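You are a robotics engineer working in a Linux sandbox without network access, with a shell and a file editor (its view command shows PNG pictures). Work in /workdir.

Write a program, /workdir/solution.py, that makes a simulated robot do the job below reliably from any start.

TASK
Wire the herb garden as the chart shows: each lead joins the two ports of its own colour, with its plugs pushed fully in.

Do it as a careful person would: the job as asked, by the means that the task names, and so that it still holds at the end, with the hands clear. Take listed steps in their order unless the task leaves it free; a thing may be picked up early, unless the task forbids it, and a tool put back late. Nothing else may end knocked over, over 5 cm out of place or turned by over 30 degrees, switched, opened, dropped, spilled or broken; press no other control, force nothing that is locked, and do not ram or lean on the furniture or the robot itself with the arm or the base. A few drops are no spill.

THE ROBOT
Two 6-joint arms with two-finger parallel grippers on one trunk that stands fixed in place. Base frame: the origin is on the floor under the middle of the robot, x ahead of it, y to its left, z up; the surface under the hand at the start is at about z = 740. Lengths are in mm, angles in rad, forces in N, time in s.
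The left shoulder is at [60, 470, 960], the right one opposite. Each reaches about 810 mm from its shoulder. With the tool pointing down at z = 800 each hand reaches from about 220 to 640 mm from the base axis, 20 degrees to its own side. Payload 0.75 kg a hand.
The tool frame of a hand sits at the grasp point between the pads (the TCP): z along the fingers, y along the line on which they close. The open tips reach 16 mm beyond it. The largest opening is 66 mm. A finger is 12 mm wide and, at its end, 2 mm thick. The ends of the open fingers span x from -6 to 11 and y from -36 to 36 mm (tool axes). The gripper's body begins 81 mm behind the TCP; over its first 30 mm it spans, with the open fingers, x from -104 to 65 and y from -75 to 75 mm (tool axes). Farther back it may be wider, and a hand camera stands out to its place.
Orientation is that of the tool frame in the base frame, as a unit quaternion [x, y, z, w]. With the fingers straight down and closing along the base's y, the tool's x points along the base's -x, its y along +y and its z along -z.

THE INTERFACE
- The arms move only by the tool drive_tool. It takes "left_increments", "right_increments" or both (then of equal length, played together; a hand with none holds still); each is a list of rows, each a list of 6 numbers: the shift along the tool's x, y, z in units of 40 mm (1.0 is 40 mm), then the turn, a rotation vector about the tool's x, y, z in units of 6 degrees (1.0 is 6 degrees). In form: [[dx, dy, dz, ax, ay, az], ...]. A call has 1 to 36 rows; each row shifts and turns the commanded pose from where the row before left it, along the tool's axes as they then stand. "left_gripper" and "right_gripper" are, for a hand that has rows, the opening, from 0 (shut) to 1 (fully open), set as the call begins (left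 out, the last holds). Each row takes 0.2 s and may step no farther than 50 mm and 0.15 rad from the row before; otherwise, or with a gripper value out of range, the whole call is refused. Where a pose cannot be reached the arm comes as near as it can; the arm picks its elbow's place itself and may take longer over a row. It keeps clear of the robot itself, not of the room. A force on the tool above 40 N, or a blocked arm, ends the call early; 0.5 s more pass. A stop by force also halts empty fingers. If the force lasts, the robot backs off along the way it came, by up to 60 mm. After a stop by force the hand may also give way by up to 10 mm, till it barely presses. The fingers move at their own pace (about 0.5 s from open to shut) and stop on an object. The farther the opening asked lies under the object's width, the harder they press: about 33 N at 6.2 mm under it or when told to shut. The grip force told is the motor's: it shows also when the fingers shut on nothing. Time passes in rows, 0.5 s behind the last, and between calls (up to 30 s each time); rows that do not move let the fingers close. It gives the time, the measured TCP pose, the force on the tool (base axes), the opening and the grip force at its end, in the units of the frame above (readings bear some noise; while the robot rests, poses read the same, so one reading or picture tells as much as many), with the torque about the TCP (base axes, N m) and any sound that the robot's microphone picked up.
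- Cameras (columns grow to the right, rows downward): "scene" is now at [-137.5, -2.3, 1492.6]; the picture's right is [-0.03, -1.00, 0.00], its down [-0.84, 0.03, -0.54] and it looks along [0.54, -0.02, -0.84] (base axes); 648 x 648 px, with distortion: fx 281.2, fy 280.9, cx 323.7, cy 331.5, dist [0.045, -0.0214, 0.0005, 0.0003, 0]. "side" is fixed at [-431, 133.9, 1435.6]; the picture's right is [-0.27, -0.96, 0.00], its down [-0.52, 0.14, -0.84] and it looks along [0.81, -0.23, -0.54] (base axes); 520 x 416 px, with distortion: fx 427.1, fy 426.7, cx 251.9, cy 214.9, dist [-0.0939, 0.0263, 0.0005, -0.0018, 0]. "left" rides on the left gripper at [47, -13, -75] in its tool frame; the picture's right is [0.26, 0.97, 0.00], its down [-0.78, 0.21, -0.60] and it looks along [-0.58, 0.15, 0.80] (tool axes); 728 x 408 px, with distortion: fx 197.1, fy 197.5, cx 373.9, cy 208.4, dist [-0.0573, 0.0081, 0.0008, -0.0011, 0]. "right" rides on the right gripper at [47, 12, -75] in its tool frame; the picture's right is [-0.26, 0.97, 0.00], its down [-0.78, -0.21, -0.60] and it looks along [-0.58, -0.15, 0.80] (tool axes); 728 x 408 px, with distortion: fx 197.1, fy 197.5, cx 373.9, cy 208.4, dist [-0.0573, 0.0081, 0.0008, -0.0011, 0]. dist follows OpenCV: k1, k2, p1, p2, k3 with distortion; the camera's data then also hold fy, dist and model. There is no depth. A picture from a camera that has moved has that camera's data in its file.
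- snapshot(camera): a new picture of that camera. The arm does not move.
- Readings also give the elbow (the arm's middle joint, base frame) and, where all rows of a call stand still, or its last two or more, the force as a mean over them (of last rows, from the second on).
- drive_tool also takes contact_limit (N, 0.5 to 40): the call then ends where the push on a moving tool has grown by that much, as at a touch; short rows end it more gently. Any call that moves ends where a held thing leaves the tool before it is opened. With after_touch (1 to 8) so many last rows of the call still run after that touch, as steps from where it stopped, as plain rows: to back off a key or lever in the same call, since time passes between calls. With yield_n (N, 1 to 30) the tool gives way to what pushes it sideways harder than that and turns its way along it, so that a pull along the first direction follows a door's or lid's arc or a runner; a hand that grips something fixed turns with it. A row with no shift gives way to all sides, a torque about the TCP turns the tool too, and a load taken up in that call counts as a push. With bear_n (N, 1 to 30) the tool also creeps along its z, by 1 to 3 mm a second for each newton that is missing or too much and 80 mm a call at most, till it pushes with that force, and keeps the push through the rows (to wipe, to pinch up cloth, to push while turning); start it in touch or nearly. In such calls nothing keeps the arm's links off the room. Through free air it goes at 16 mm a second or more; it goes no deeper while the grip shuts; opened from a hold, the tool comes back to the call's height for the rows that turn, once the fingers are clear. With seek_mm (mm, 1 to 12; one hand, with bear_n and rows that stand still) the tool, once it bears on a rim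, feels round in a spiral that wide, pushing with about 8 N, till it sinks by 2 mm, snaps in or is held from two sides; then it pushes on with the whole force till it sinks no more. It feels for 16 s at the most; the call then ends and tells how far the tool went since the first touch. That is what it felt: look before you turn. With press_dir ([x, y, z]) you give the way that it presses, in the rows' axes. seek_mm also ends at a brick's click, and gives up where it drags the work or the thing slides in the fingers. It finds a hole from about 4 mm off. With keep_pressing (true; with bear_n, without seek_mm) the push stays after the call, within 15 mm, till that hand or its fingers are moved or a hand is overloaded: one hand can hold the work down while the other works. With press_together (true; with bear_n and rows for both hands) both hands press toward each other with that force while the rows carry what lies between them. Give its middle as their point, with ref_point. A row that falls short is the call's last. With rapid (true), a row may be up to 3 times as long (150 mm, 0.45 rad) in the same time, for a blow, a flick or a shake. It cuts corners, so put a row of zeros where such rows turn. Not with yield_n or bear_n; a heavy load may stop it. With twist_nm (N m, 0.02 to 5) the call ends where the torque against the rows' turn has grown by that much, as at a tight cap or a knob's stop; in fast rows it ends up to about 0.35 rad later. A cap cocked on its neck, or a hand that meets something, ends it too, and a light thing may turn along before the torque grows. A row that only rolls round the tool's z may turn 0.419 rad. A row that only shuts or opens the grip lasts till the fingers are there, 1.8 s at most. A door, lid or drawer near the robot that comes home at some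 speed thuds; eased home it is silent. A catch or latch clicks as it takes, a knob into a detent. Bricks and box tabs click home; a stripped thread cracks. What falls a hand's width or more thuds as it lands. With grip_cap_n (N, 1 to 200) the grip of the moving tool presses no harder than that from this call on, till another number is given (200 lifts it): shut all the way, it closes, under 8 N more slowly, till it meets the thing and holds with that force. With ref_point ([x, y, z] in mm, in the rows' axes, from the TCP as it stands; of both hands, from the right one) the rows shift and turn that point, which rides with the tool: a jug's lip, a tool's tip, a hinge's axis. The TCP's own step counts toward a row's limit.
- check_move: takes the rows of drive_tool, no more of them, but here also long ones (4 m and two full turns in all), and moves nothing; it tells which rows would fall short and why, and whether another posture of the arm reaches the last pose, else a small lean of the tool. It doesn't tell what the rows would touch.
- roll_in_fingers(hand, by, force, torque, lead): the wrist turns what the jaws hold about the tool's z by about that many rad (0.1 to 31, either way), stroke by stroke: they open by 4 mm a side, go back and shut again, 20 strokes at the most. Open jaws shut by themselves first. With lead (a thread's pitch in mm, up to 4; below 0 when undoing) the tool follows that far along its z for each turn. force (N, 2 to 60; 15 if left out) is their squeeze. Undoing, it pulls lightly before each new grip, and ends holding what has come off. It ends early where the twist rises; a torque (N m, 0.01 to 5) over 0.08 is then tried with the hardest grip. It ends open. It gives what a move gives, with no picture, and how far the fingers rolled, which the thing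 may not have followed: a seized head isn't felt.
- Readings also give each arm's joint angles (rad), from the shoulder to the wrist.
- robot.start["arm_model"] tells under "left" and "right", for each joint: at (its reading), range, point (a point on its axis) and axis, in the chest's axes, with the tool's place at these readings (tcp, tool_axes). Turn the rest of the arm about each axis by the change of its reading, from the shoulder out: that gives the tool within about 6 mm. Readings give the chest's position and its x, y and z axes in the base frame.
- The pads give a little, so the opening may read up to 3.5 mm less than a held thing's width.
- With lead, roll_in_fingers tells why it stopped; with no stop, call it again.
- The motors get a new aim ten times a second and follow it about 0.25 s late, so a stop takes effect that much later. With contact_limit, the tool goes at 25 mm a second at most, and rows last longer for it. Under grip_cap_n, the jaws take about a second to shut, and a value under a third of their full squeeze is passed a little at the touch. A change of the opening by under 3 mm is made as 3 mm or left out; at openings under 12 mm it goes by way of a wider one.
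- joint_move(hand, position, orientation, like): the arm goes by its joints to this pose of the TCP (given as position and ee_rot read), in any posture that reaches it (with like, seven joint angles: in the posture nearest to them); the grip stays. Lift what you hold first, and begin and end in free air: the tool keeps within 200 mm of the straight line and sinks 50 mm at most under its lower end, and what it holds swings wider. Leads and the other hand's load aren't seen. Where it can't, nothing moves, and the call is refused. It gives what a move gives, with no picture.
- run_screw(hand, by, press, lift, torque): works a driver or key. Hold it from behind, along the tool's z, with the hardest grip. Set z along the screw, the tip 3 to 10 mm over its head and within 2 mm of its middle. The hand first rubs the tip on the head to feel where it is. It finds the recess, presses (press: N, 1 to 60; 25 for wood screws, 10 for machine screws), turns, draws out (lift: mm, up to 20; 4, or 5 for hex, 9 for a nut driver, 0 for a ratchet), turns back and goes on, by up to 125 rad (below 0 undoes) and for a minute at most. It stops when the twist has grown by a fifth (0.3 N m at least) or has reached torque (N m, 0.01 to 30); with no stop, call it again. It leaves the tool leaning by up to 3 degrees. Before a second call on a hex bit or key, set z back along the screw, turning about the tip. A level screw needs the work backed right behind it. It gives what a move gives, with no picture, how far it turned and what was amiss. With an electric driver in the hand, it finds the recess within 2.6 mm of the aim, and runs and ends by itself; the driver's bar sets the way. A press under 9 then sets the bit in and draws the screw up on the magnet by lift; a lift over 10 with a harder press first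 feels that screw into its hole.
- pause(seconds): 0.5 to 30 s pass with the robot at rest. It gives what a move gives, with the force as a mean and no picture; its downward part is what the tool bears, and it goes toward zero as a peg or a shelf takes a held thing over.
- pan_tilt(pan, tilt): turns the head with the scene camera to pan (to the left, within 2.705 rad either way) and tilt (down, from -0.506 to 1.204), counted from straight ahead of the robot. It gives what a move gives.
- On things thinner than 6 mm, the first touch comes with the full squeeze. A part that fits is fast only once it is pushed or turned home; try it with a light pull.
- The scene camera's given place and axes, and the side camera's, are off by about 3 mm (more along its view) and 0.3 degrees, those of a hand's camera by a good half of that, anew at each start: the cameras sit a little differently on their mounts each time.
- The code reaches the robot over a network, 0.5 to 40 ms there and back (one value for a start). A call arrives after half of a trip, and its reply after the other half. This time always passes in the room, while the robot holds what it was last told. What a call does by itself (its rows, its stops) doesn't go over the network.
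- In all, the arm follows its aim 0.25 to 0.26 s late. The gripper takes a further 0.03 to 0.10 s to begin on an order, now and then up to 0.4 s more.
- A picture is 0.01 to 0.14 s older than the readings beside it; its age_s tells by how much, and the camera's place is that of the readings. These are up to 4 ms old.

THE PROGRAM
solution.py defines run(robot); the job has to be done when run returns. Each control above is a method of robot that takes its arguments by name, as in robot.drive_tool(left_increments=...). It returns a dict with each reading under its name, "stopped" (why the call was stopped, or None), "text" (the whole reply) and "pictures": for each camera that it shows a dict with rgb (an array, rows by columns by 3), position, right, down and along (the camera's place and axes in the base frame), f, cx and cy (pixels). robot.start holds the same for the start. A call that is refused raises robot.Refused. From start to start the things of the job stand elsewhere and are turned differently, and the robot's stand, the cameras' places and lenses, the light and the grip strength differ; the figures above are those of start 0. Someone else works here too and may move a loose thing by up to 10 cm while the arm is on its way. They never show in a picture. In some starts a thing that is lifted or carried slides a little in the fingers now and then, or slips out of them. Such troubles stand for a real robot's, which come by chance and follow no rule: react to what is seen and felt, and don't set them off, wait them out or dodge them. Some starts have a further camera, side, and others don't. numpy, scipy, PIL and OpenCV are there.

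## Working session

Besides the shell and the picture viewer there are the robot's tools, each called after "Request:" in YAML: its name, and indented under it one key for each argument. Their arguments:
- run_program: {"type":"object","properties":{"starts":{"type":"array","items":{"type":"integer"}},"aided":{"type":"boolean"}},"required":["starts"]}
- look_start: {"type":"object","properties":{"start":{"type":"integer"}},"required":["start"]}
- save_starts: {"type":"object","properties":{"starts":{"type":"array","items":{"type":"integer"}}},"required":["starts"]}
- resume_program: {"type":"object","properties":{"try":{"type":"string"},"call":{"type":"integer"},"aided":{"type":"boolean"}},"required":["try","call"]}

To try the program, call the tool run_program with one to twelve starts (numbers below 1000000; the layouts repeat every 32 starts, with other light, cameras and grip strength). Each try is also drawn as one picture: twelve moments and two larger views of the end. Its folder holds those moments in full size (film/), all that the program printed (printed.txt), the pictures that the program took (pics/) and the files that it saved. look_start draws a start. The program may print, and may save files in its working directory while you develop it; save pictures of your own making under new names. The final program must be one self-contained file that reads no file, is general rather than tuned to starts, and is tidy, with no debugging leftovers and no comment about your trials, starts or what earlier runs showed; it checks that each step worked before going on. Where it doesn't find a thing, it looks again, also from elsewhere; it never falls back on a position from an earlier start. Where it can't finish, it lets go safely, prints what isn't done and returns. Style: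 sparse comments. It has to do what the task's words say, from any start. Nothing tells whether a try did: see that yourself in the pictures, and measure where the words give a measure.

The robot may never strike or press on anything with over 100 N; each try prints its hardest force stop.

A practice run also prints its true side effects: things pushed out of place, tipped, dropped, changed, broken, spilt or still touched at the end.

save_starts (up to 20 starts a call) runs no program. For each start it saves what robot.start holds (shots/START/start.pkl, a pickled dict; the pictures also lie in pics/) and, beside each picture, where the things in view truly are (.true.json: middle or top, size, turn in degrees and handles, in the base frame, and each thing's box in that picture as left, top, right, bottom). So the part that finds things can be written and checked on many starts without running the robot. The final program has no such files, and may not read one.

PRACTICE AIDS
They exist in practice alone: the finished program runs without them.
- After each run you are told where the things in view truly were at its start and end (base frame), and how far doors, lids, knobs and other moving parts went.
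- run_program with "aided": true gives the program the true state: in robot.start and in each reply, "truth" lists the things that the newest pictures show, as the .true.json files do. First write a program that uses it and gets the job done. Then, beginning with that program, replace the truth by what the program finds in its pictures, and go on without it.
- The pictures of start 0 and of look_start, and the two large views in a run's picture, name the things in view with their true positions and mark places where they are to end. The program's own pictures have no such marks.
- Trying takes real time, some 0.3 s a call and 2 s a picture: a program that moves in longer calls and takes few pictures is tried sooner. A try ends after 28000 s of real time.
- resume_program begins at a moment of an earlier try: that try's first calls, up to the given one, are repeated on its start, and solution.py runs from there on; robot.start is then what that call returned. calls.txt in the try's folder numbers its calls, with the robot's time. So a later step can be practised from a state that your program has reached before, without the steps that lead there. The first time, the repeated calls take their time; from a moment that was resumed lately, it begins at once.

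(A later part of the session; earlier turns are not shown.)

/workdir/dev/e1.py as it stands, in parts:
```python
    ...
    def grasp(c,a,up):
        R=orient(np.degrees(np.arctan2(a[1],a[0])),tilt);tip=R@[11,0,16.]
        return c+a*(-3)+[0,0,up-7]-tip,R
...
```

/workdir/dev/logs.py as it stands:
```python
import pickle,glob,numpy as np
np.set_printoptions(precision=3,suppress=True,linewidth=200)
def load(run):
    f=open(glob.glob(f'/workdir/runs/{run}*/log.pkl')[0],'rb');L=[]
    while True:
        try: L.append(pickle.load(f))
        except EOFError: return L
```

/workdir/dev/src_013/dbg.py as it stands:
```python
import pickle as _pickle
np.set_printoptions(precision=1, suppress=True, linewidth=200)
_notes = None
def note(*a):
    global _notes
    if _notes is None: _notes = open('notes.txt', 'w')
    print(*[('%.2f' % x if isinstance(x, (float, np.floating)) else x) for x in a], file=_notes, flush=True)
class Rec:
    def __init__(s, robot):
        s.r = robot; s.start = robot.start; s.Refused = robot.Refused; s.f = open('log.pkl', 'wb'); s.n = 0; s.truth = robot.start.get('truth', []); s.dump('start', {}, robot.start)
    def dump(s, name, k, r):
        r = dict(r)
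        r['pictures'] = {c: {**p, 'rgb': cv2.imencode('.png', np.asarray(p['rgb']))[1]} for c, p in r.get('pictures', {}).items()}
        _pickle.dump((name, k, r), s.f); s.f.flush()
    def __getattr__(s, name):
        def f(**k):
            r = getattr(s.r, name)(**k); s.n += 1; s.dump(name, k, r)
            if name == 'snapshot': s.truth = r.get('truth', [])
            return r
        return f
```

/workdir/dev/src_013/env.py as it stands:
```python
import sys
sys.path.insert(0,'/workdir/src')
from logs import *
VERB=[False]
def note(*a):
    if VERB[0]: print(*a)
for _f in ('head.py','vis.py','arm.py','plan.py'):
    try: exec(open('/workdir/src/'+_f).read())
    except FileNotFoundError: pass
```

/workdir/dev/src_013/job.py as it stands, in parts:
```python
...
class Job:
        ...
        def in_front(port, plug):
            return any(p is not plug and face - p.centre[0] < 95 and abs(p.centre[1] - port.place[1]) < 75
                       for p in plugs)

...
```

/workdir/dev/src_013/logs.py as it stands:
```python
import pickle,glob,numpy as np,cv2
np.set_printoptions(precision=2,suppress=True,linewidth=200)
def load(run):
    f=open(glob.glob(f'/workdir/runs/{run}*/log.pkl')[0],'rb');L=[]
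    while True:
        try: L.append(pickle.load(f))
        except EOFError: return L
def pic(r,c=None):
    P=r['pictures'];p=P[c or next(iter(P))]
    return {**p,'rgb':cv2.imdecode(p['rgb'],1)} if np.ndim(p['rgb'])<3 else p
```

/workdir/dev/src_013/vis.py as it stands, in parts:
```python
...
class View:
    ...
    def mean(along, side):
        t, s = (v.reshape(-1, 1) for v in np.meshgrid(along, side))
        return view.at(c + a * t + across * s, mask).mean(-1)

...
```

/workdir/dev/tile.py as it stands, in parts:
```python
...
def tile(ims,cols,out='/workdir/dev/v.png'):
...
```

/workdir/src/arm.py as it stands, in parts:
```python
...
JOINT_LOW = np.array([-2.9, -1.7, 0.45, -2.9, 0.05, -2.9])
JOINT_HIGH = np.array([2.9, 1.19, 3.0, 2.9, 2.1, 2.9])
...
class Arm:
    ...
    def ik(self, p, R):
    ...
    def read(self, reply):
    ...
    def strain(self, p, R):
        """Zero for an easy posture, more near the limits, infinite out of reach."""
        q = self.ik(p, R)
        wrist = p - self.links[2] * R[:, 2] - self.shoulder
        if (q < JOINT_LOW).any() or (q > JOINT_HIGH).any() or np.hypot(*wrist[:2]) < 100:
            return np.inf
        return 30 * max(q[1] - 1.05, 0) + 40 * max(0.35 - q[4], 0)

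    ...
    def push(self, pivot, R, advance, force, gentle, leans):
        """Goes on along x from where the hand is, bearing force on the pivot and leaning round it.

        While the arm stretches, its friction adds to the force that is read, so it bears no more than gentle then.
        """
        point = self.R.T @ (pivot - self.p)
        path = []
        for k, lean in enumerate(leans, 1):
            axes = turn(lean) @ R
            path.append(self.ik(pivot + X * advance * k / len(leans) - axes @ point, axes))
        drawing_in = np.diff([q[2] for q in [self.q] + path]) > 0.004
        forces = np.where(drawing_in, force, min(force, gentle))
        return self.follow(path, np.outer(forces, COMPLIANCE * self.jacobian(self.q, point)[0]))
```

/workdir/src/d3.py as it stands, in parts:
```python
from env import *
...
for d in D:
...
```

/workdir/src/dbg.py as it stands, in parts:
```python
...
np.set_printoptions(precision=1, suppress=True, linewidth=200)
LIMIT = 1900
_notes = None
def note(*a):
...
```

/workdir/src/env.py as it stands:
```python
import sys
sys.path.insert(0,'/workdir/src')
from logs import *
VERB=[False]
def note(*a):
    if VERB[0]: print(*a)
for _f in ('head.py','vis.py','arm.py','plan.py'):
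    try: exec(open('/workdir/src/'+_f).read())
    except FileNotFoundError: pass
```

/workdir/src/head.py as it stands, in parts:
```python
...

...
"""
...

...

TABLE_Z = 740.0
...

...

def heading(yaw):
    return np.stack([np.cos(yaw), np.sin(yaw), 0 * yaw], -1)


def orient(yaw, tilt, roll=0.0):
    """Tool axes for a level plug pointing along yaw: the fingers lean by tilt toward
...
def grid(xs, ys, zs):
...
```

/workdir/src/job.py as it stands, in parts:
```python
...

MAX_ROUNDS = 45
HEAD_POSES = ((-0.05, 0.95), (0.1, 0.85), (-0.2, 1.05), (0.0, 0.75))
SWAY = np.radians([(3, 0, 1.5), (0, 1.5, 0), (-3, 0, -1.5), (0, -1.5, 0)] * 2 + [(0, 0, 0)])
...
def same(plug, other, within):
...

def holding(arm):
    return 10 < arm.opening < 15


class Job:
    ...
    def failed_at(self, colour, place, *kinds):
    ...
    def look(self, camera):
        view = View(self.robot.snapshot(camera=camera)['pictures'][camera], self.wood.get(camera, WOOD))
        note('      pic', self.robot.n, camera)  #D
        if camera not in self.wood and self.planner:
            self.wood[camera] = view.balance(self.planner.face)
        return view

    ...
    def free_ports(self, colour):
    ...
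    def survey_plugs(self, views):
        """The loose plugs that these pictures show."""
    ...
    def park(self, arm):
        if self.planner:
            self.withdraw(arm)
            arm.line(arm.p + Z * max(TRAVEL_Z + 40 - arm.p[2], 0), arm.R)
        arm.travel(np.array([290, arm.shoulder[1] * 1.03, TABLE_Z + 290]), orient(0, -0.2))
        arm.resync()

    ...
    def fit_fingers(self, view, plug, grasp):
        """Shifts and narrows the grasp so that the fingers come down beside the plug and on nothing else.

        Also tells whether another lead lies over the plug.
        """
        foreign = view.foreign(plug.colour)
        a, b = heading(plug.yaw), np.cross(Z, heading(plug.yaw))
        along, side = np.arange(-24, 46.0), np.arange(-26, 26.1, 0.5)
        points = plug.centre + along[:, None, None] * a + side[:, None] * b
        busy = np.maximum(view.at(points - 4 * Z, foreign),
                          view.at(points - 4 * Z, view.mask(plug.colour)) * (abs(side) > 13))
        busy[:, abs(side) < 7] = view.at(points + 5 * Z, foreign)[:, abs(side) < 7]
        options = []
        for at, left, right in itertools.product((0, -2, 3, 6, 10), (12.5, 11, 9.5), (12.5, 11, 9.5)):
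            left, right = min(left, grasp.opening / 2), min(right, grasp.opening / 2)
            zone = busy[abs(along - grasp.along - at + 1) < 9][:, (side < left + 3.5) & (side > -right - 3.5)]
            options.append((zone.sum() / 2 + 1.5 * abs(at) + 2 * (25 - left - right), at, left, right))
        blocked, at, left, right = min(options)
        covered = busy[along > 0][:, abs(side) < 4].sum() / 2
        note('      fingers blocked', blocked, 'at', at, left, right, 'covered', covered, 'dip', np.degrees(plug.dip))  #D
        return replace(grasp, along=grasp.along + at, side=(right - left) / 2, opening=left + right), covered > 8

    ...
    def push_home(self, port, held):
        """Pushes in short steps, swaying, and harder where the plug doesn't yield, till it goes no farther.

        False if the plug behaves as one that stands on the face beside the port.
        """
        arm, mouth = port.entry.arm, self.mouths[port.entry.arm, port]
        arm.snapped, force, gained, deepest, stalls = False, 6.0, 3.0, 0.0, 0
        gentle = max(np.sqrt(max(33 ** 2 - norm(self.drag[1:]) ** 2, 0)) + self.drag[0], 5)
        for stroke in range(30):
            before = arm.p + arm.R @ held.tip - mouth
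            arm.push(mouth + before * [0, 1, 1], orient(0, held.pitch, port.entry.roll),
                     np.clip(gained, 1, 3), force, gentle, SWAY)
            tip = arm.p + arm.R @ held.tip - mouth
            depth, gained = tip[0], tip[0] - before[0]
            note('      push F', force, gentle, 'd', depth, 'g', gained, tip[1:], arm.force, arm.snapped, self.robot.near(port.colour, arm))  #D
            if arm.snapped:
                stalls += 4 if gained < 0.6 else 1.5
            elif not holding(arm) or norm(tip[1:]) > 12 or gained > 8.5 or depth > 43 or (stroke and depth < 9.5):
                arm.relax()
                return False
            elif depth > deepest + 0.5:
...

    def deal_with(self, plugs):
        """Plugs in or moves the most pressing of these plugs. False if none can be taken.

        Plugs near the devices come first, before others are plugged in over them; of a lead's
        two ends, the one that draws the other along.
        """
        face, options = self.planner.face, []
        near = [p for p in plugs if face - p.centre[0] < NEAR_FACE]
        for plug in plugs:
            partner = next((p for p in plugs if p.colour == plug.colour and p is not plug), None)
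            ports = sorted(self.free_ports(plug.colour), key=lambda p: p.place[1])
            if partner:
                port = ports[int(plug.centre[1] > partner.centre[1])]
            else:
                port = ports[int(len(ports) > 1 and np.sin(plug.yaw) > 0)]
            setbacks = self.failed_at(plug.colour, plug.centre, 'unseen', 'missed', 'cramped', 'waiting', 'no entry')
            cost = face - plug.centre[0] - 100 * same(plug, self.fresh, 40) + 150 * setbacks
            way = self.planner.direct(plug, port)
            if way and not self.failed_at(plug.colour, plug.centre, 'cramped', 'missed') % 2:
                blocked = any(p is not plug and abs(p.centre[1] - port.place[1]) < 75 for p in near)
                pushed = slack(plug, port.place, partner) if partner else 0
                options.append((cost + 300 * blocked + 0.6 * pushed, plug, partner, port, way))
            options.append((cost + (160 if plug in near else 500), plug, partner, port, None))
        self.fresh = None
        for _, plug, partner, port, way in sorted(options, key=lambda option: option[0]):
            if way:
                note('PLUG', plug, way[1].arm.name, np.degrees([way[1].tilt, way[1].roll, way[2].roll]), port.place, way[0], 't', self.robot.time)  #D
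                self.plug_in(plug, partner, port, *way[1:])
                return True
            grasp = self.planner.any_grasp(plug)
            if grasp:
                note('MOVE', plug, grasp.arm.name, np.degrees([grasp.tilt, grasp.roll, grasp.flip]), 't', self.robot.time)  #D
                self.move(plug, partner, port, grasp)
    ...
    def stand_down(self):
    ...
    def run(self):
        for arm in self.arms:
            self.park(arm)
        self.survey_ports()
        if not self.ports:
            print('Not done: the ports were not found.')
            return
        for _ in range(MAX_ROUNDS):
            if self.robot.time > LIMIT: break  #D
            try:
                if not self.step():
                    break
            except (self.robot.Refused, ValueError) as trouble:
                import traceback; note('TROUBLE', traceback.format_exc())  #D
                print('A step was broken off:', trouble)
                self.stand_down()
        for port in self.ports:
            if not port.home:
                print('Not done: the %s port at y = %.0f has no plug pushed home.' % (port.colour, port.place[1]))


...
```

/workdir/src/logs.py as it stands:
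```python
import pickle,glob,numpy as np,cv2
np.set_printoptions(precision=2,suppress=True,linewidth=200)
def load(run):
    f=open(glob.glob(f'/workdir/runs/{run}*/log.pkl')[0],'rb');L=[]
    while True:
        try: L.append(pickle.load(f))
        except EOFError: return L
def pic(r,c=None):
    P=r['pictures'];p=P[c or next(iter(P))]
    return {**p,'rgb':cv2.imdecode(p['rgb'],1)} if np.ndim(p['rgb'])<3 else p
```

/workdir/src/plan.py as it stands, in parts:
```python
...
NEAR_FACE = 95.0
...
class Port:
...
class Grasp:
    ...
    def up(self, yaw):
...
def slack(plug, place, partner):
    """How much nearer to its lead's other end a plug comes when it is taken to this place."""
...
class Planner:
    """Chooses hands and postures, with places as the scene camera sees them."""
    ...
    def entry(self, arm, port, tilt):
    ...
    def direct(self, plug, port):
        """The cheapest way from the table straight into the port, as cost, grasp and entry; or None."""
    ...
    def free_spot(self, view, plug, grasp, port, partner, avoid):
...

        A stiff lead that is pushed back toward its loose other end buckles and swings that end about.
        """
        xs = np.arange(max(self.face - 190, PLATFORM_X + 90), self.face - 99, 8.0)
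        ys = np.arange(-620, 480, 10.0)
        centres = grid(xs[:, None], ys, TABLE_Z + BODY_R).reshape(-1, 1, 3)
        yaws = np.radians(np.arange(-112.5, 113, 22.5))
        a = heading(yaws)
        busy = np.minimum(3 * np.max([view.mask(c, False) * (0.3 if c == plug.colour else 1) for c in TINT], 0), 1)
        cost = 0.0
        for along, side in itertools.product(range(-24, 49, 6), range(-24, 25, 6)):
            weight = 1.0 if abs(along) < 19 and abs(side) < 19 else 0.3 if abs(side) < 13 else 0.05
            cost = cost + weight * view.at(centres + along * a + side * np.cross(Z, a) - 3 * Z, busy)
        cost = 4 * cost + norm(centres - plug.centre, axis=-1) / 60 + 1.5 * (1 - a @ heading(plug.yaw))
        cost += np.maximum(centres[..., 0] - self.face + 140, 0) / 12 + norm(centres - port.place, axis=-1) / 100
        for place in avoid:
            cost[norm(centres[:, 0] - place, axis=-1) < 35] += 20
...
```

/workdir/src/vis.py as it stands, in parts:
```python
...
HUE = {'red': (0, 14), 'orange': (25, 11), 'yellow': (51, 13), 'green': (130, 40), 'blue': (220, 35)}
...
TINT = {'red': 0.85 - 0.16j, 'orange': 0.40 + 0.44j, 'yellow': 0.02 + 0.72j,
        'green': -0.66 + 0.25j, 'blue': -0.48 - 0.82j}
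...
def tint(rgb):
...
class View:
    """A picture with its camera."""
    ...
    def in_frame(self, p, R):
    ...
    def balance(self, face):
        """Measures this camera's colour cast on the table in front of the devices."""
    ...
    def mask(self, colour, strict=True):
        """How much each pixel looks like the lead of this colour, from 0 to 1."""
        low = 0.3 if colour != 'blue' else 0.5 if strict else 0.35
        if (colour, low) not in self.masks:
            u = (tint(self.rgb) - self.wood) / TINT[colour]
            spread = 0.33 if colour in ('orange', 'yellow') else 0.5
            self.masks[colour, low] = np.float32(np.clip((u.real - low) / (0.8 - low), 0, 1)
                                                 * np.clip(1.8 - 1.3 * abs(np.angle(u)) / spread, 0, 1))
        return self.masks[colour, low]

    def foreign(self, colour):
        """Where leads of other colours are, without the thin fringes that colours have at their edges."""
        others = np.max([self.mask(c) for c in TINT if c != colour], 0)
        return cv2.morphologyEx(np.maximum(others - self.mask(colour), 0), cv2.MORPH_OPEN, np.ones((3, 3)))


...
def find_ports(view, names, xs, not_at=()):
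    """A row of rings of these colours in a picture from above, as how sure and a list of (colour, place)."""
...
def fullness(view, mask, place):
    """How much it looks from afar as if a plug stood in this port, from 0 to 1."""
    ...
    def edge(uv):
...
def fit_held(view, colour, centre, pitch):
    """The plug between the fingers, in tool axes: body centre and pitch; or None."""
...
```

```bash
cd /workdir/src; for f in head vis arm plan job; do cp $f.py ${f}_019.py; done
python3 - <<'E'
def sub(f, a, b):
    s=open(f).read(); assert s.count(a)==1,(f,a,s.count(a)); open(f,'w').write(s.replace(a,b))
sub('head.py','''def heading(yaw):''','''def wrap(angle):
    return np.angle(np.exp(1j * angle))


def heading(yaw):''')
sub('arm.py','''        """Zero for an easy posture, more near the limits, infinite out of reach."""
        q = self.ik(p, R)
        wrist = p - self.links[2] * R[:, 2] - self.shoulder
        if (q < JOINT_LOW).any() or (q > JOINT_HIGH).any() or np.hypot(*wrist[:2]) < 100:
''','''        """Zero for an easy posture, more near the limits, infinite out of reach or with the wrist wound up."""
        q = self.ik(p, R)
        wrist, yaw = p - self.links[2] * R[:, 2] - self.shoulder, q[0] - q[3] - q[5]
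        if (q < JOINT_LOW).any() or (q > JOINT_HIGH).any() or np.hypot(*wrist[:2]) < 100 or abs(yaw) > 2.9:
''')
sub('arm.py','''        """Goes on along x from where the hand is, bearing force on the pivot and leaning round it.
''','''        """Goes on from where the hand is, bearing force along x on the pivot and leaning round it.
''')
sub('arm.py','pivot + X * advance * k','pivot + advance * k')
sub('plan.py','''        if partner:
            cost += slack(plug, centres, partner) / 25
''','''        if partner:
            cost += slack(plug, centres, partner) / 25
        cost[:, abs(wrap(yaws + grasp.flip) - wrap(plug.yaw + grasp.flip)) > 2.2] = np.inf
''')
sub('job.py','''        if camera not in self.wood and self.planner:
            self.wood[camera] = view.balance(self.planner.face)
''','''        if self.planner:
            here = view.balance(self.planner.face)
            view.wood = (here + self.wood.setdefault(camera, here)) / 2
''')
sub('job.py','''        busy[:, abs(side) < 7] = view.at(points + 5 * Z, foreign)[:, abs(side) < 7]
        options = []
        for at, left, right in itertools.product((0, -2, 3, 6, 10), (12.5, 11, 9.5), (12.5, 11, 9.5)):
            left, right = min(left, grasp.opening / 2), min(right, grasp.opening / 2)
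            zone = busy[abs(along - grasp.along - at + 1) < 9][:, (side < left + 3.5) & (side > -right - 3.5)]
            options.append((zone.sum() / 2 + 1.5 * abs(at) + 2 * (25 - left - right), at, left, right))
        blocked, at, left, right = min(options)
        covered = busy[along > 0][:, abs(side) < 4].sum() / 2
''','''        on_top = view.at(points + 5 * Z, foreign)[:, abs(side) < 5].sum(1) / 2

        def under(at):
            return abs(along - grasp.along - at + 1) < 9

        at = min((0, -2, 3, 6, 10), key=lambda at: on_top[under(at)].sum() + abs(at))
        beside, widths = busy[under(at)].sum(0) / 2, np.minimum([12.5, 11, 9.5], grasp.opening / 2)
        left, right = (min(widths, key=lambda w: beside[(s > 7) & (s < w + 3.5)].sum() - 2 * w) for s in (side, -side))
        covered = on_top[along > 0].sum()
        blocked = beside[(abs(side) > 7) & (side < left + 3.5) & (side > -right - 3.5)].sum()  #D
''')
sub('job.py','covered > 8','covered > 10')
sub('job.py','''        for stroke in range(30):
            before = arm.p + arm.R @ held.tip - mouth
            arm.push(mouth + before * [0, 1, 1], orient(0, held.pitch, port.entry.roll),
                     np.clip(gained, 1, 3), force, gentle, SWAY)
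''','''        start = arm.p + arm.R @ held.tip - mouth - 1.5 * Z
        for stroke in range(30):
            before = arm.p + arm.R @ held.tip - mouth
            advance = np.r_[np.clip(gained, 1, 3), np.clip(0.25 * (start - before)[1:], -1.2, 1.2)]
            arm.push(mouth + before * [0, 1, 1], orient(0, held.pitch, port.entry.roll), advance, force, gentle, SWAY)
''')
s=open('job.py').read()
i=s.index('    def deal_with(self, plugs):'); j=s.index('        self.fresh = None\n        for _, plug')
s=s[:i]+'''    def in_sweep(self, colour, plugs):
        """How much of the unfinished leads lies where this lead's belly will push it toward the table's edge."""
        ends = [p.place[1] for p in self.ports if p.colour == colour]
        xs, ys = np.arange(-280, -40, 2.0) + self.planner.face, np.arange(min(ends) - 60, max(ends) + 60, 4.0)
        points = grid(xs[:, None], ys, TABLE_Z + 3)
        seen = {c: self.scene.at(points, self.scene.mask(c, False)) > 0.35 for c in TINT if self.free_ports(c)}
        own = seen.pop(colour)
        if not (seen and own.any()):
            return 0
        lead = np.interp(ys, ys[own.any(0)], xs[own.argmax(0)][own.any(0)])
        leads = (np.any(list(seen.values()), 0) & (xs[:, None] < lead)).any(0).mean()
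        return leads + sum(p.colour != colour and ys[0] < p.centre[1] < ys[-1]
                           and p.centre[0] < np.interp(p.centre[1], ys, lead) + 8 for p in plugs)

    def deal_with(self, plugs):
        """Plugs in or moves the most pressing of these plugs. False if none can be taken.

        First one end of each lead goes in: the end that draws the other along, and those near the devices
        before others are plugged in over them. The second ends follow from the outermost lead inward.
        """
        face, options = self.planner.face, []
        near = [p for p in plugs if face - p.centre[0] < NEAR_FACE]
        for plug in plugs:
            partner = next((p for p in plugs if p.colour == plug.colour and p is not plug), None)
            ports = sorted(self.free_ports(plug.colour), key=lambda p: p.place[1])
            first, ahead = len(ports) > 1, face - plug.centre[0]
            port = ports[int(plug.centre[1] > partner.centre[1] if partner else first and np.sin(plug.yaw) > 0)]
            setbacks = self.failed_at(plug.colour, plug.centre, 'unseen', 'missed', 'cramped', 'waiting', 'no entry')
            cost = 50 * setbacks ** 2 - 40 * same(plug, self.fresh, 40)
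            way = self.planner.direct(plug, port)
            if way and not self.failed_at(plug.colour, plug.centre, 'cramped', 'missed') % 2:
                turn_due = 300 * any(p is not plug and in_front(p, port) for p in near)
                if first:
                    turn_due += 0.3 * ahead + (2 * max(slack(plug, port.place, partner) - 60, 0) if partner else 0)
                else:
                    turn_due += 250 + 200 * self.in_sweep(plug.colour, plugs) - 0.2 * ahead
                options.append((cost + turn_due, plug, partner, port, way))
                blocks = plug in near and any(in_front(plug, p) for p in self.ports if not p.filled and p is not port)
                cost += 330 if blocks else 900
            else:
                cost += 100 if plug in near else 520 if first else 340
            options.append((cost, plug, partner, port, None))
        note('   options', [(round(o[0]), o[1].colour, round(o[1].centre[1]), 'P' if o[4] else 'M') for o in sorted(options, key=lambda o: o[0])[:6]])  #D
'''+s[j:]
s=s.replace('''def holding(arm):''','''def in_front(plug, port):
    return abs(plug.centre[1] - port.place[1]) < 75


def holding(arm):''')
s=s.replace('''        for _ in range(MAX_ROUNDS):
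            if self.robot.time > LIMIT: break  #D
            try:
''','''        most, idle = 0, 0
        while idle < PATIENCE:
            if self.robot.time > LIMIT: break  #D
            try:
''').replace('''                self.stand_down()
        for port in self.ports:
            if not port.home:''','''                self.stand_down()
            done = sum(port.filled for port in self.ports)
            most, idle = max(most, done), 0 if done > most else idle + 1
        for port in self.ports:
            if not port.home:''').replace('MAX_ROUNDS = 45','PATIENCE = 12  # rounds without a further plug in')
open('job.py','w').write(s)
E
sh mk
cat > d12.py <<'E'
from d3 import *
import re
out={}
for n,d in enumerate(D):
    if d['k']>1 or not d['fit'] or d['pitch']<10: continue
    P={**d['pic'],'rgb':cv2.imdecode(d['pic']['rgb'],1)}
    face=float(re.search(r'ports \[.*?\[(\d+)\.',open('/workdir/runs/%s/notes.txt'%d['run']).read().replace('array(',''))[1])
    here=View(P,d['wood']).balance(face)
    for name,w in (('cam',d['wood']),('avg',(here+d['wood'])/2)):
        v=View(P,w).in_frame(d['p'],d['R'])
        f=fit_held(v,d['col'],np.array(d['fit'][:3]),np.radians(d['pitch']))
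        out.setdefault(name,[]).append([np.nan]*4 if f is None else [*f[0],np.degrees(f[1])-d['pitch']])
for k,v in out.items():
    v=np.array(v);print(k,len(v),np.isnan(v[:,0]).sum(),np.nanpercentile(v[:,3],[0,2,16,50,84,98,100]).round(1))
print(np.nanpercentile(np.array(out['avg'])-np.array(out['cam']),[0,2,16,50,84,98,100],axis=0).round(2))
E
time python3 d12.py
```

```text
cam 238 12 [-6.  -4.  -2.  -1.   0.5  2.8  8. ]
avg 238 6 [-6.  -4.  -2.  -0.8  0.5  2.7  8. ]
[[-1.33 -0.31 -2.86 -3.  ]
 [-0.3  -0.14 -1.09 -0.5 ]
 [-0.06 -0.02 -0.13  0.  ]
 [ 0.   -0.   -0.    0.  ]
 [ 0.06  0.02  0.12  0.  ]
 [ 0.38  0.21  0.82  1.25]
 [ 0.92  0.4   1.69  2.5 ]]
real	1m19.850s
user	1m13.132s
sys	0m7.600s
```

```bash
cd /workdir/src; cat > t10.py <<'E'
from env import *
import re
exec(open('job.py').read())
run=sys.argv[1];L=load(run)
class Fake:
    start=L[0][2];time=0
    def lying(s,c): return ''
job=Job(Fake())
v=View(pic(L[6][2]));v.balance(500)
job.ports=[Port(*f) for f in find_ports(v,2*list(HUE),np.arange(380,680,2.0))[1]];job.planner=Planner(job.arms,job.ports)
for n in sys.argv[2:]:
    job.scene=v=View(pic(L[int(n)][2]));v.balance(job.planner.face)
    for p in job.ports: p.filled=fullness(v,v.mask(p.colour,False),p.place)>0.55
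    plugs=job.survey_plugs([v])
    print(n,{c:round(job.in_sweep(c,plugs),2) for c in TINT if job.free_ports(c)})
E
python3 t10.py 019_start5 7 59 110 160 217 268 306 363 414
```

```text
7 {'red': np.float64(4.78), 'orange': np.float64(2.11), 'yellow': np.float64(3.0), 'green': np.float64(0.35), 'blue': 0}
59 {'red': np.float64(3.79), 'orange': np.float64(1.1), 'yellow': np.float64(3.0), 'green': np.float64(0.35), 'blue': 0}
110 {'red': np.float64(3.79), 'orange': np.float64(1.1), 'yellow': np.float64(3.0), 'green': np.float64(0.37), 'blue': 0}
160 {'orange': np.float64(0.0), 'yellow': np.float64(2.73), 'green': np.float64(0.37), 'blue': 0}
217 {'orange': np.float64(0.0), 'yellow': np.float64(3.68), 'green': 0, 'blue': 0}
268 {'orange': np.float64(0.0), 'yellow': np.float64(2.73), 'blue': 0}
306 {'orange': np.float64(0.0), 'yellow': np.float64(2.76), 'blue': 0}
363 {'orange': np.float64(0.0), 'yellow': np.float64(2.68), 'blue': 0}
414 {'orange': np.float64(0.0), 'yellow': np.float64(2.51), 'blue': 0}
```

```bash
cd /workdir/src; cat > t11.py <<'E'
from env import *
sys.path.append('/workdir/dev');from tile import tile
ims=[]
for run,n in (('019_start5',7),('019_start4',7),('019_start6',7),('019_start3',7)):
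    L=load(run);v=View(pic(L[n][2]));v.balance(520)
    P=grid(np.arange(520,240,-2.0)[:,None],np.arange(400,-560,-2.0),743)
    im=v.at(P)[...,::-1].clip(0,255).astype(np.uint8)
    u={c:(tint(v.rgb)-v.wood)/TINT[c] for c in TINT}
    out=np.zeros_like(im,float)
    for c,col in dict(red=(0,0,255),orange=(0,140,255),yellow=(0,255,255),green=(0,255,0),blue=(255,80,0)).items():
        out+=v.at(P,v.mask(c,False))[...,None].clip(0,0.3)/0.3*col
    ims+=[cv2.resize(x,None,fx=1.6,fy=1.6) for x in (im,out.clip(0,255).astype(np.uint8))]
tile(ims,2)
E
python3 t11.py
```

```text
Traceback (most recent call last):
  File "/workdir/src/t11.py", line 5, in <module>
    L=load(run);v=View(pic(L[n][2]));v.balance(520)
                       ~~~^^^^^^^^^
  File "/workdir/src/logs.py", line 9, in pic
    P=r['pictures'];p=P[c or next(iter(P))]
                             ~~~~^^^^^^^^^
StopIteration
```

View /workdir/dev/v.png

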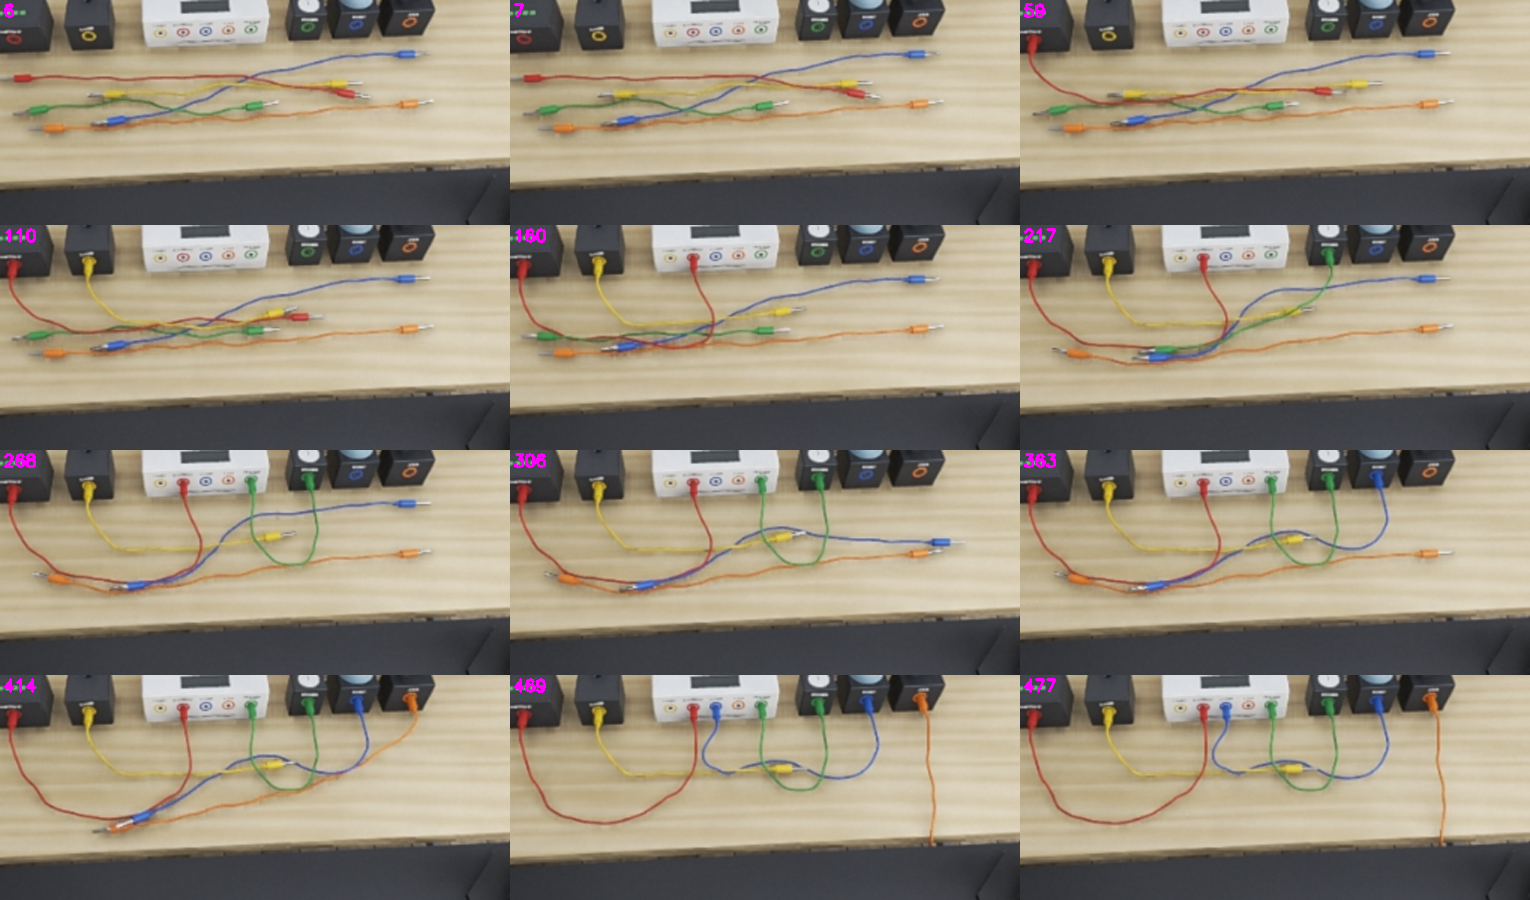

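```bash
cd /workdir/src; sed -i "s/L=load(run);v=View(pic(L\[n\]\[2\]))/L=load(run);n=[i for i,l in enumerate(L) if l[1].get('camera')=='scene'][1];v=View(pic(L[n][2]))/" t11.py; python3 t11.py
```

```text
(no output)
```

View /workdir/dev/v.png

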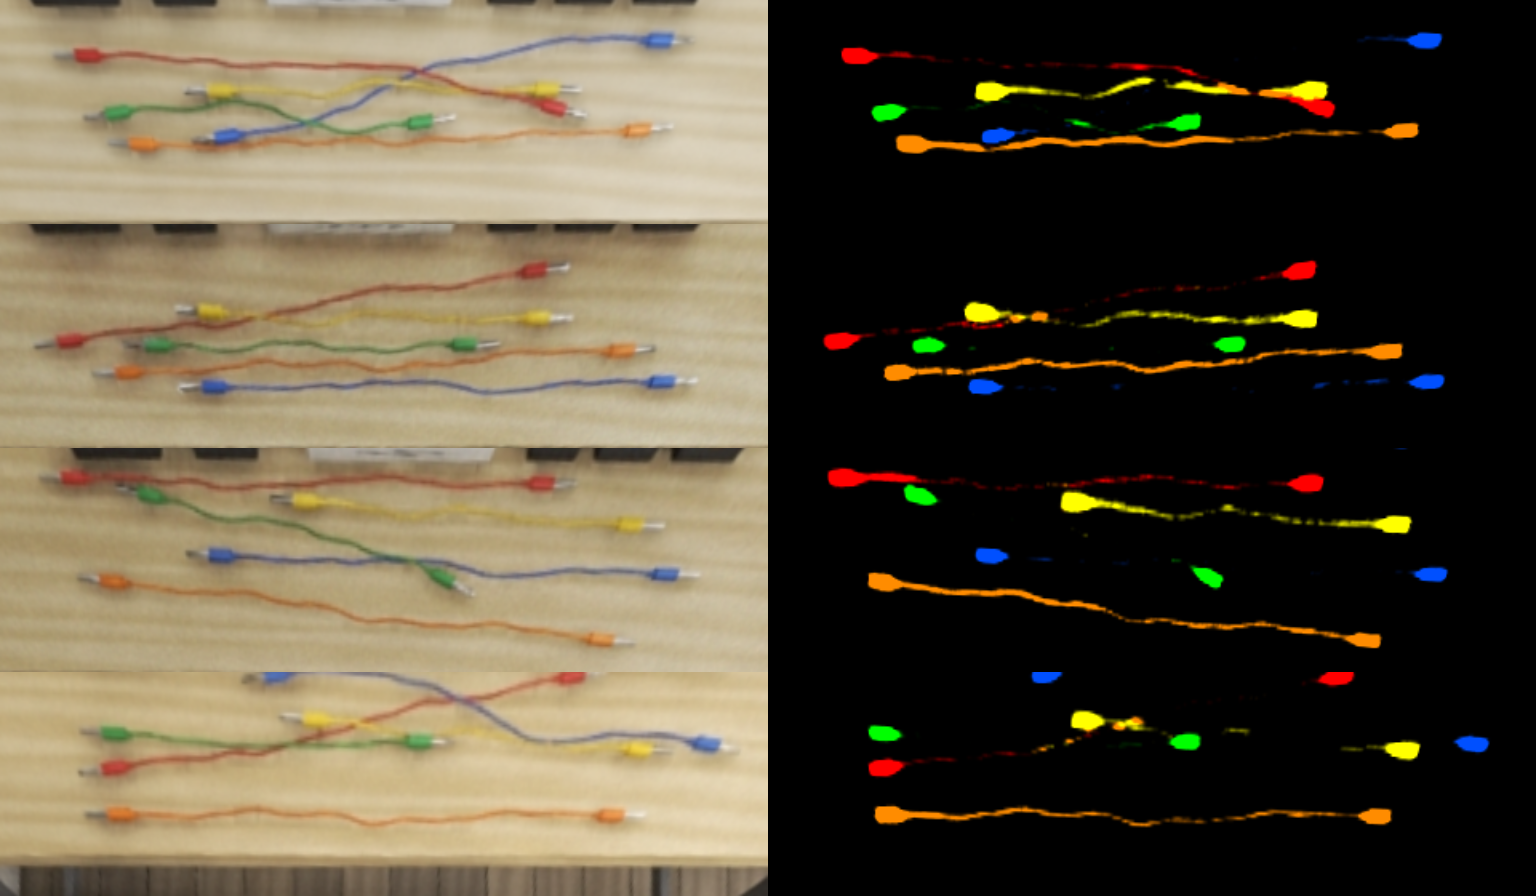

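```bash
cd /workdir/src; python3 - <<'E'
def sub(f, a, b):
    s=open(f).read(); assert s.count(a)==1,(f,a,s.count(a)); open(f,'w').write(s.replace(a,b))
sub('vis.py','''    def foreign(self, colour):''','''    def strand(self, colour):
        """Like mask, but it also shows a lead that is too thin to have its full colour."""
        soft = cv2.GaussianBlur(self.rgb, (0, 0), 0.6)
        u = (tint(soft) - tint(np.float32(cv2.medianBlur(np.uint8(soft), 15)))) / TINT[colour]
        thin = np.clip(abs(TINT[colour]) * u.real / 0.05 - 1.4, 0, 1) * (abs(np.angle(u)) < 0.4)
        return np.maximum(np.float32(thin), self.mask(colour))

    def foreign(self, colour):''')
E
sed -i 's/out+=v.at(P,v.mask(c,False))\[...,None\].clip(0,0.3)\/0.3\*col/out+=v.at(P,v.strand(c))[...,None]*col/' t11.py; python3 t11.py
```

```text
(no output)
```

View /workdir/dev/v.png

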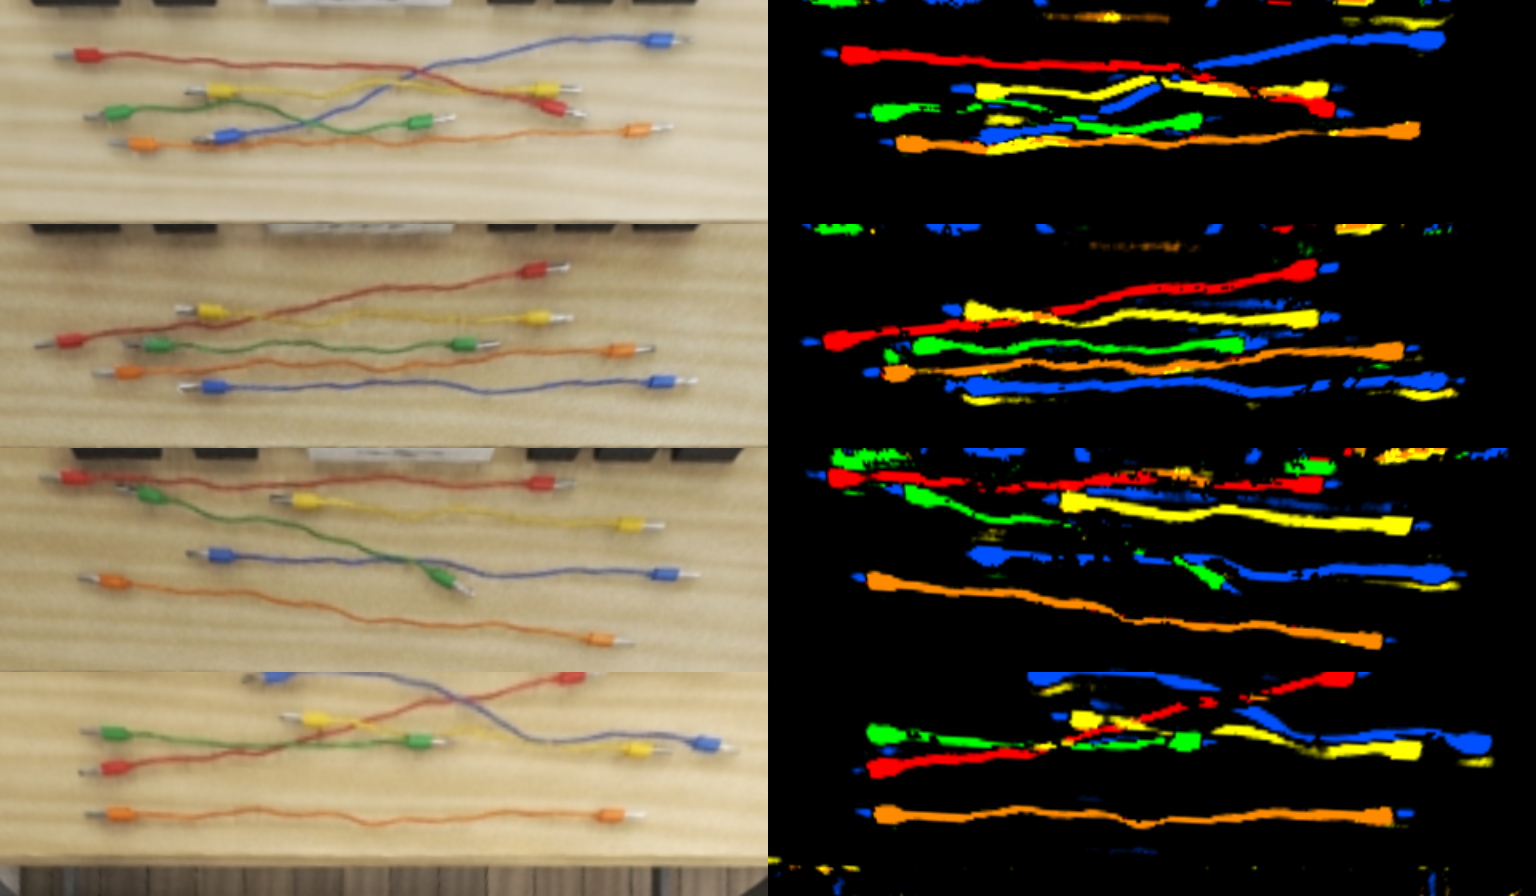

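```bash
cd /workdir/src; python3 - <<'E'
s=open('vis.py').read()
i=s.index('        soft = cv2.GaussianBlur(self.rgb, (0, 0), 0.6)\n        u = (tint(soft)'); j=s.index('    def foreign')
s=s[:i]+'''        u = (tint(self.rgb) - self.wood) / TINT[colour]
        low, spread = (0.22, 0.35) if colour in ('orange', 'yellow') else (0.13, 0.55)
        return np.float32(np.clip((u.real - low) / 0.08, 0, 1) * (abs(np.angle(u)) < spread))

'''+s[j:]
open('vis.py','w').write(s)
E
python3 t11.py
```

```text
(no output)
```

View /workdir/dev/v.png

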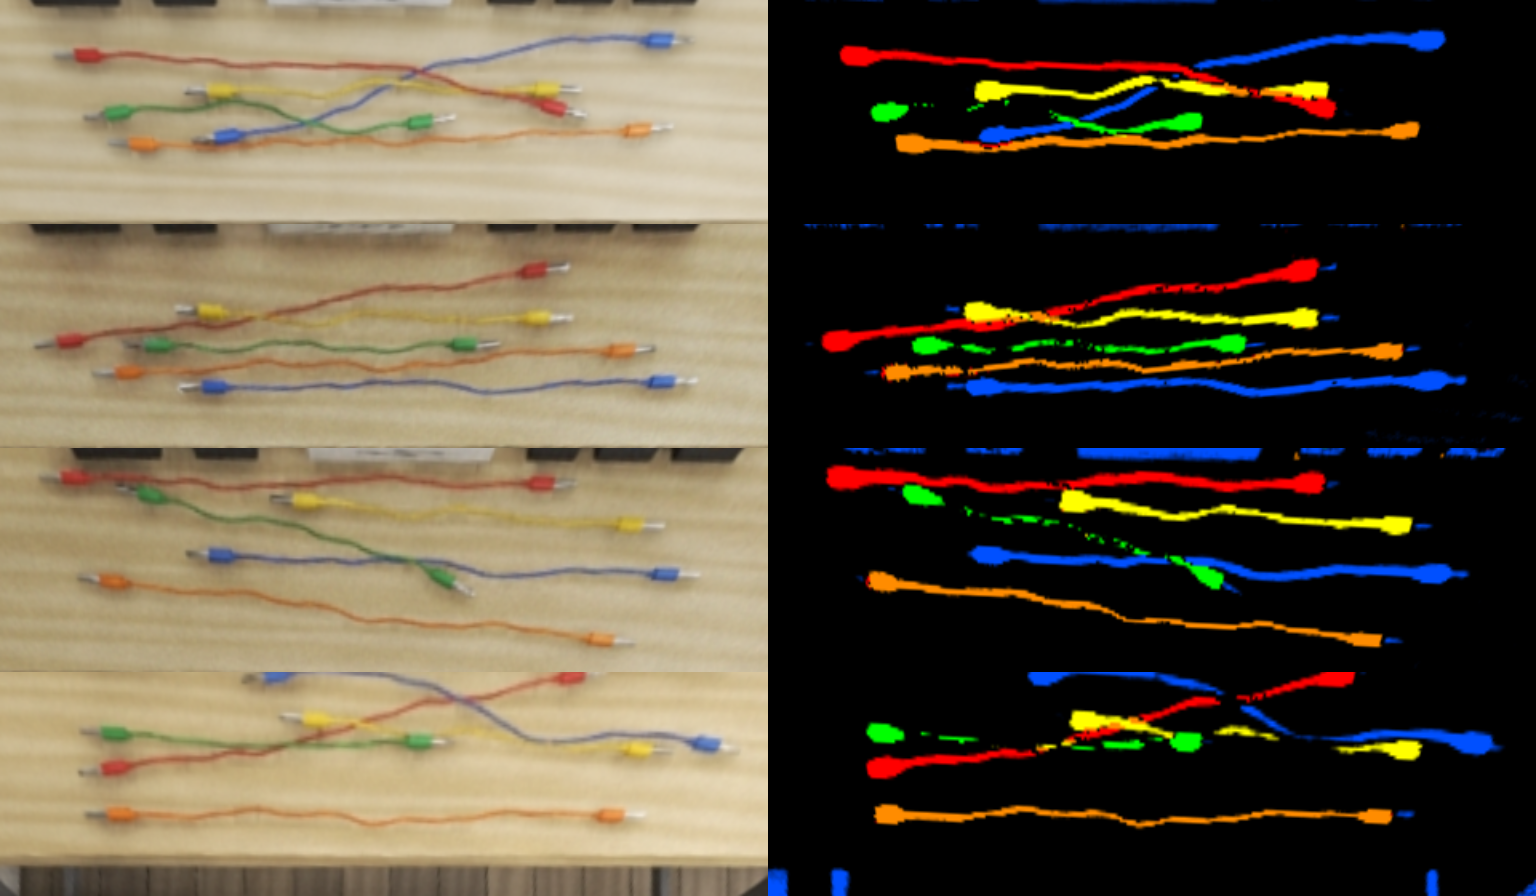

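```bash
cd /workdir/src; python3 - <<'E'
def sub(f, a, b):
    s=open(f).read(); assert s.count(a)==1,(f,a,s.count(a)); open(f,'w').write(s.replace(a,b))
sub('vis.py',"""low, spread = (0.22, 0.35) if colour in ('orange', 'yellow') else (0.13, 0.55)""","""low, spread = {'red': (0.14, 0.5), 'green': (0.12, 0.75), 'blue': (0.18, 0.5)}.get(colour, (0.22, 0.35))""")
sub('job.py',"np.arange(-280, -40, 2.0)","np.arange(-245, -40, 2.0)")
sub('job.py',"self.scene.mask(c, False)) > 0.35 for c","self.scene.strand(c)) > 0.5 for c")
sub('job.py',"""        lead = np.interp(ys, ys[own.any(0)], xs[own.argmax(0)][own.any(0)])
""","""        lead = np.interp(ys, ys[own.any(0)], ndimage.median_filter(xs[own.argmax(0)][own.any(0)], 15))
""")
sub('job.py',"(xs[:, None] < lead)","(xs[:, None] < lead - 4)")
sub('plan.py',"busy = np.minimum(3 * np.max([view.mask(c, False) * (0.3 if c == plug.colour else 1) for c in TINT], 0), 1)","busy = np.max([view.strand(c) * (0.5 if c == plug.colour else 1) for c in TINT], 0)")
E
sh mk; sed -i 's/round(job.in_sweep(c,plugs),2)/round(float(job.in_sweep(c,plugs)),2)/' t10.py; python3 t10.py 019_start5 7 59 110 160 217 268 306 363 414; grep -n 'def mask' -A9 vis.py; grep -n 'mask(.*False' *.py | grep -v _01 | grep -E '^(vis|job|plan)'
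```

```text
7 {'red': 3.79, 'orange': 0.0, 'yellow': 3.0, 'green': 0.93, 'blue': 4.0}
59 {'red': 3.79, 'orange': 0.0, 'yellow': 3.0, 'green': 0.93, 'blue': 4.0}
110 {'red': 3.8, 'orange': 0.0, 'yellow': 3.0, 'green': 0.93, 'blue': 4.0}
160 {'orange': 0.0, 'yellow': 3.0, 'green': 0.93, 'blue': 2.99}
217 {'orange': 0.0, 'yellow': 4.0, 'green': 2.0, 'blue': 2.0}
268 {'orange': 0.0, 'yellow': 3.0, 'blue': 1.94}
306 {'orange': 0.0, 'yellow': 3.0, 'blue': 1.94}
363 {'orange': 0.0, 'yellow': 2.98, 'blue': 1.94}
414 {'orange': 0.0, 'yellow': 2.59, 'blue': 1.77}
91:    def mask(self, colour, strict=True):
92-        """How much each pixel looks like the lead of this colour, from 0 to 1."""
93-        low = 0.3 if colour != 'blue' else 0.5 if strict else 0.35
94-        if (colour, low) not in self.masks:
95-            u = (tint(self.rgb) - self.wood) / TINT[colour]
96-            spread = 0.33 if colour in ('orange', 'yellow') else 0.5
97-            self.masks[colour, low] = np.float32(np.clip((u.real - low) / (0.8 - low), 0, 1)
98-                                                 * np.clip(1.8 - 1.3 * abs(np.angle(u)) / spread, 0, 1))
99-        return self.masks[colour, low]
100-
job.py:126:        own = self.scene.mask(port.colour, False)
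job.py:129:        if fullness(self.scene, np.max([self.scene.mask(c, False) for c in TINT], 0), port.place) < 0.3:
```

```bash
cd /workdir/src; sed -i 's/LIMIT = 1900/LIMIT = 1500/' dbg.py; sh mk
```

```text
(no output)
```

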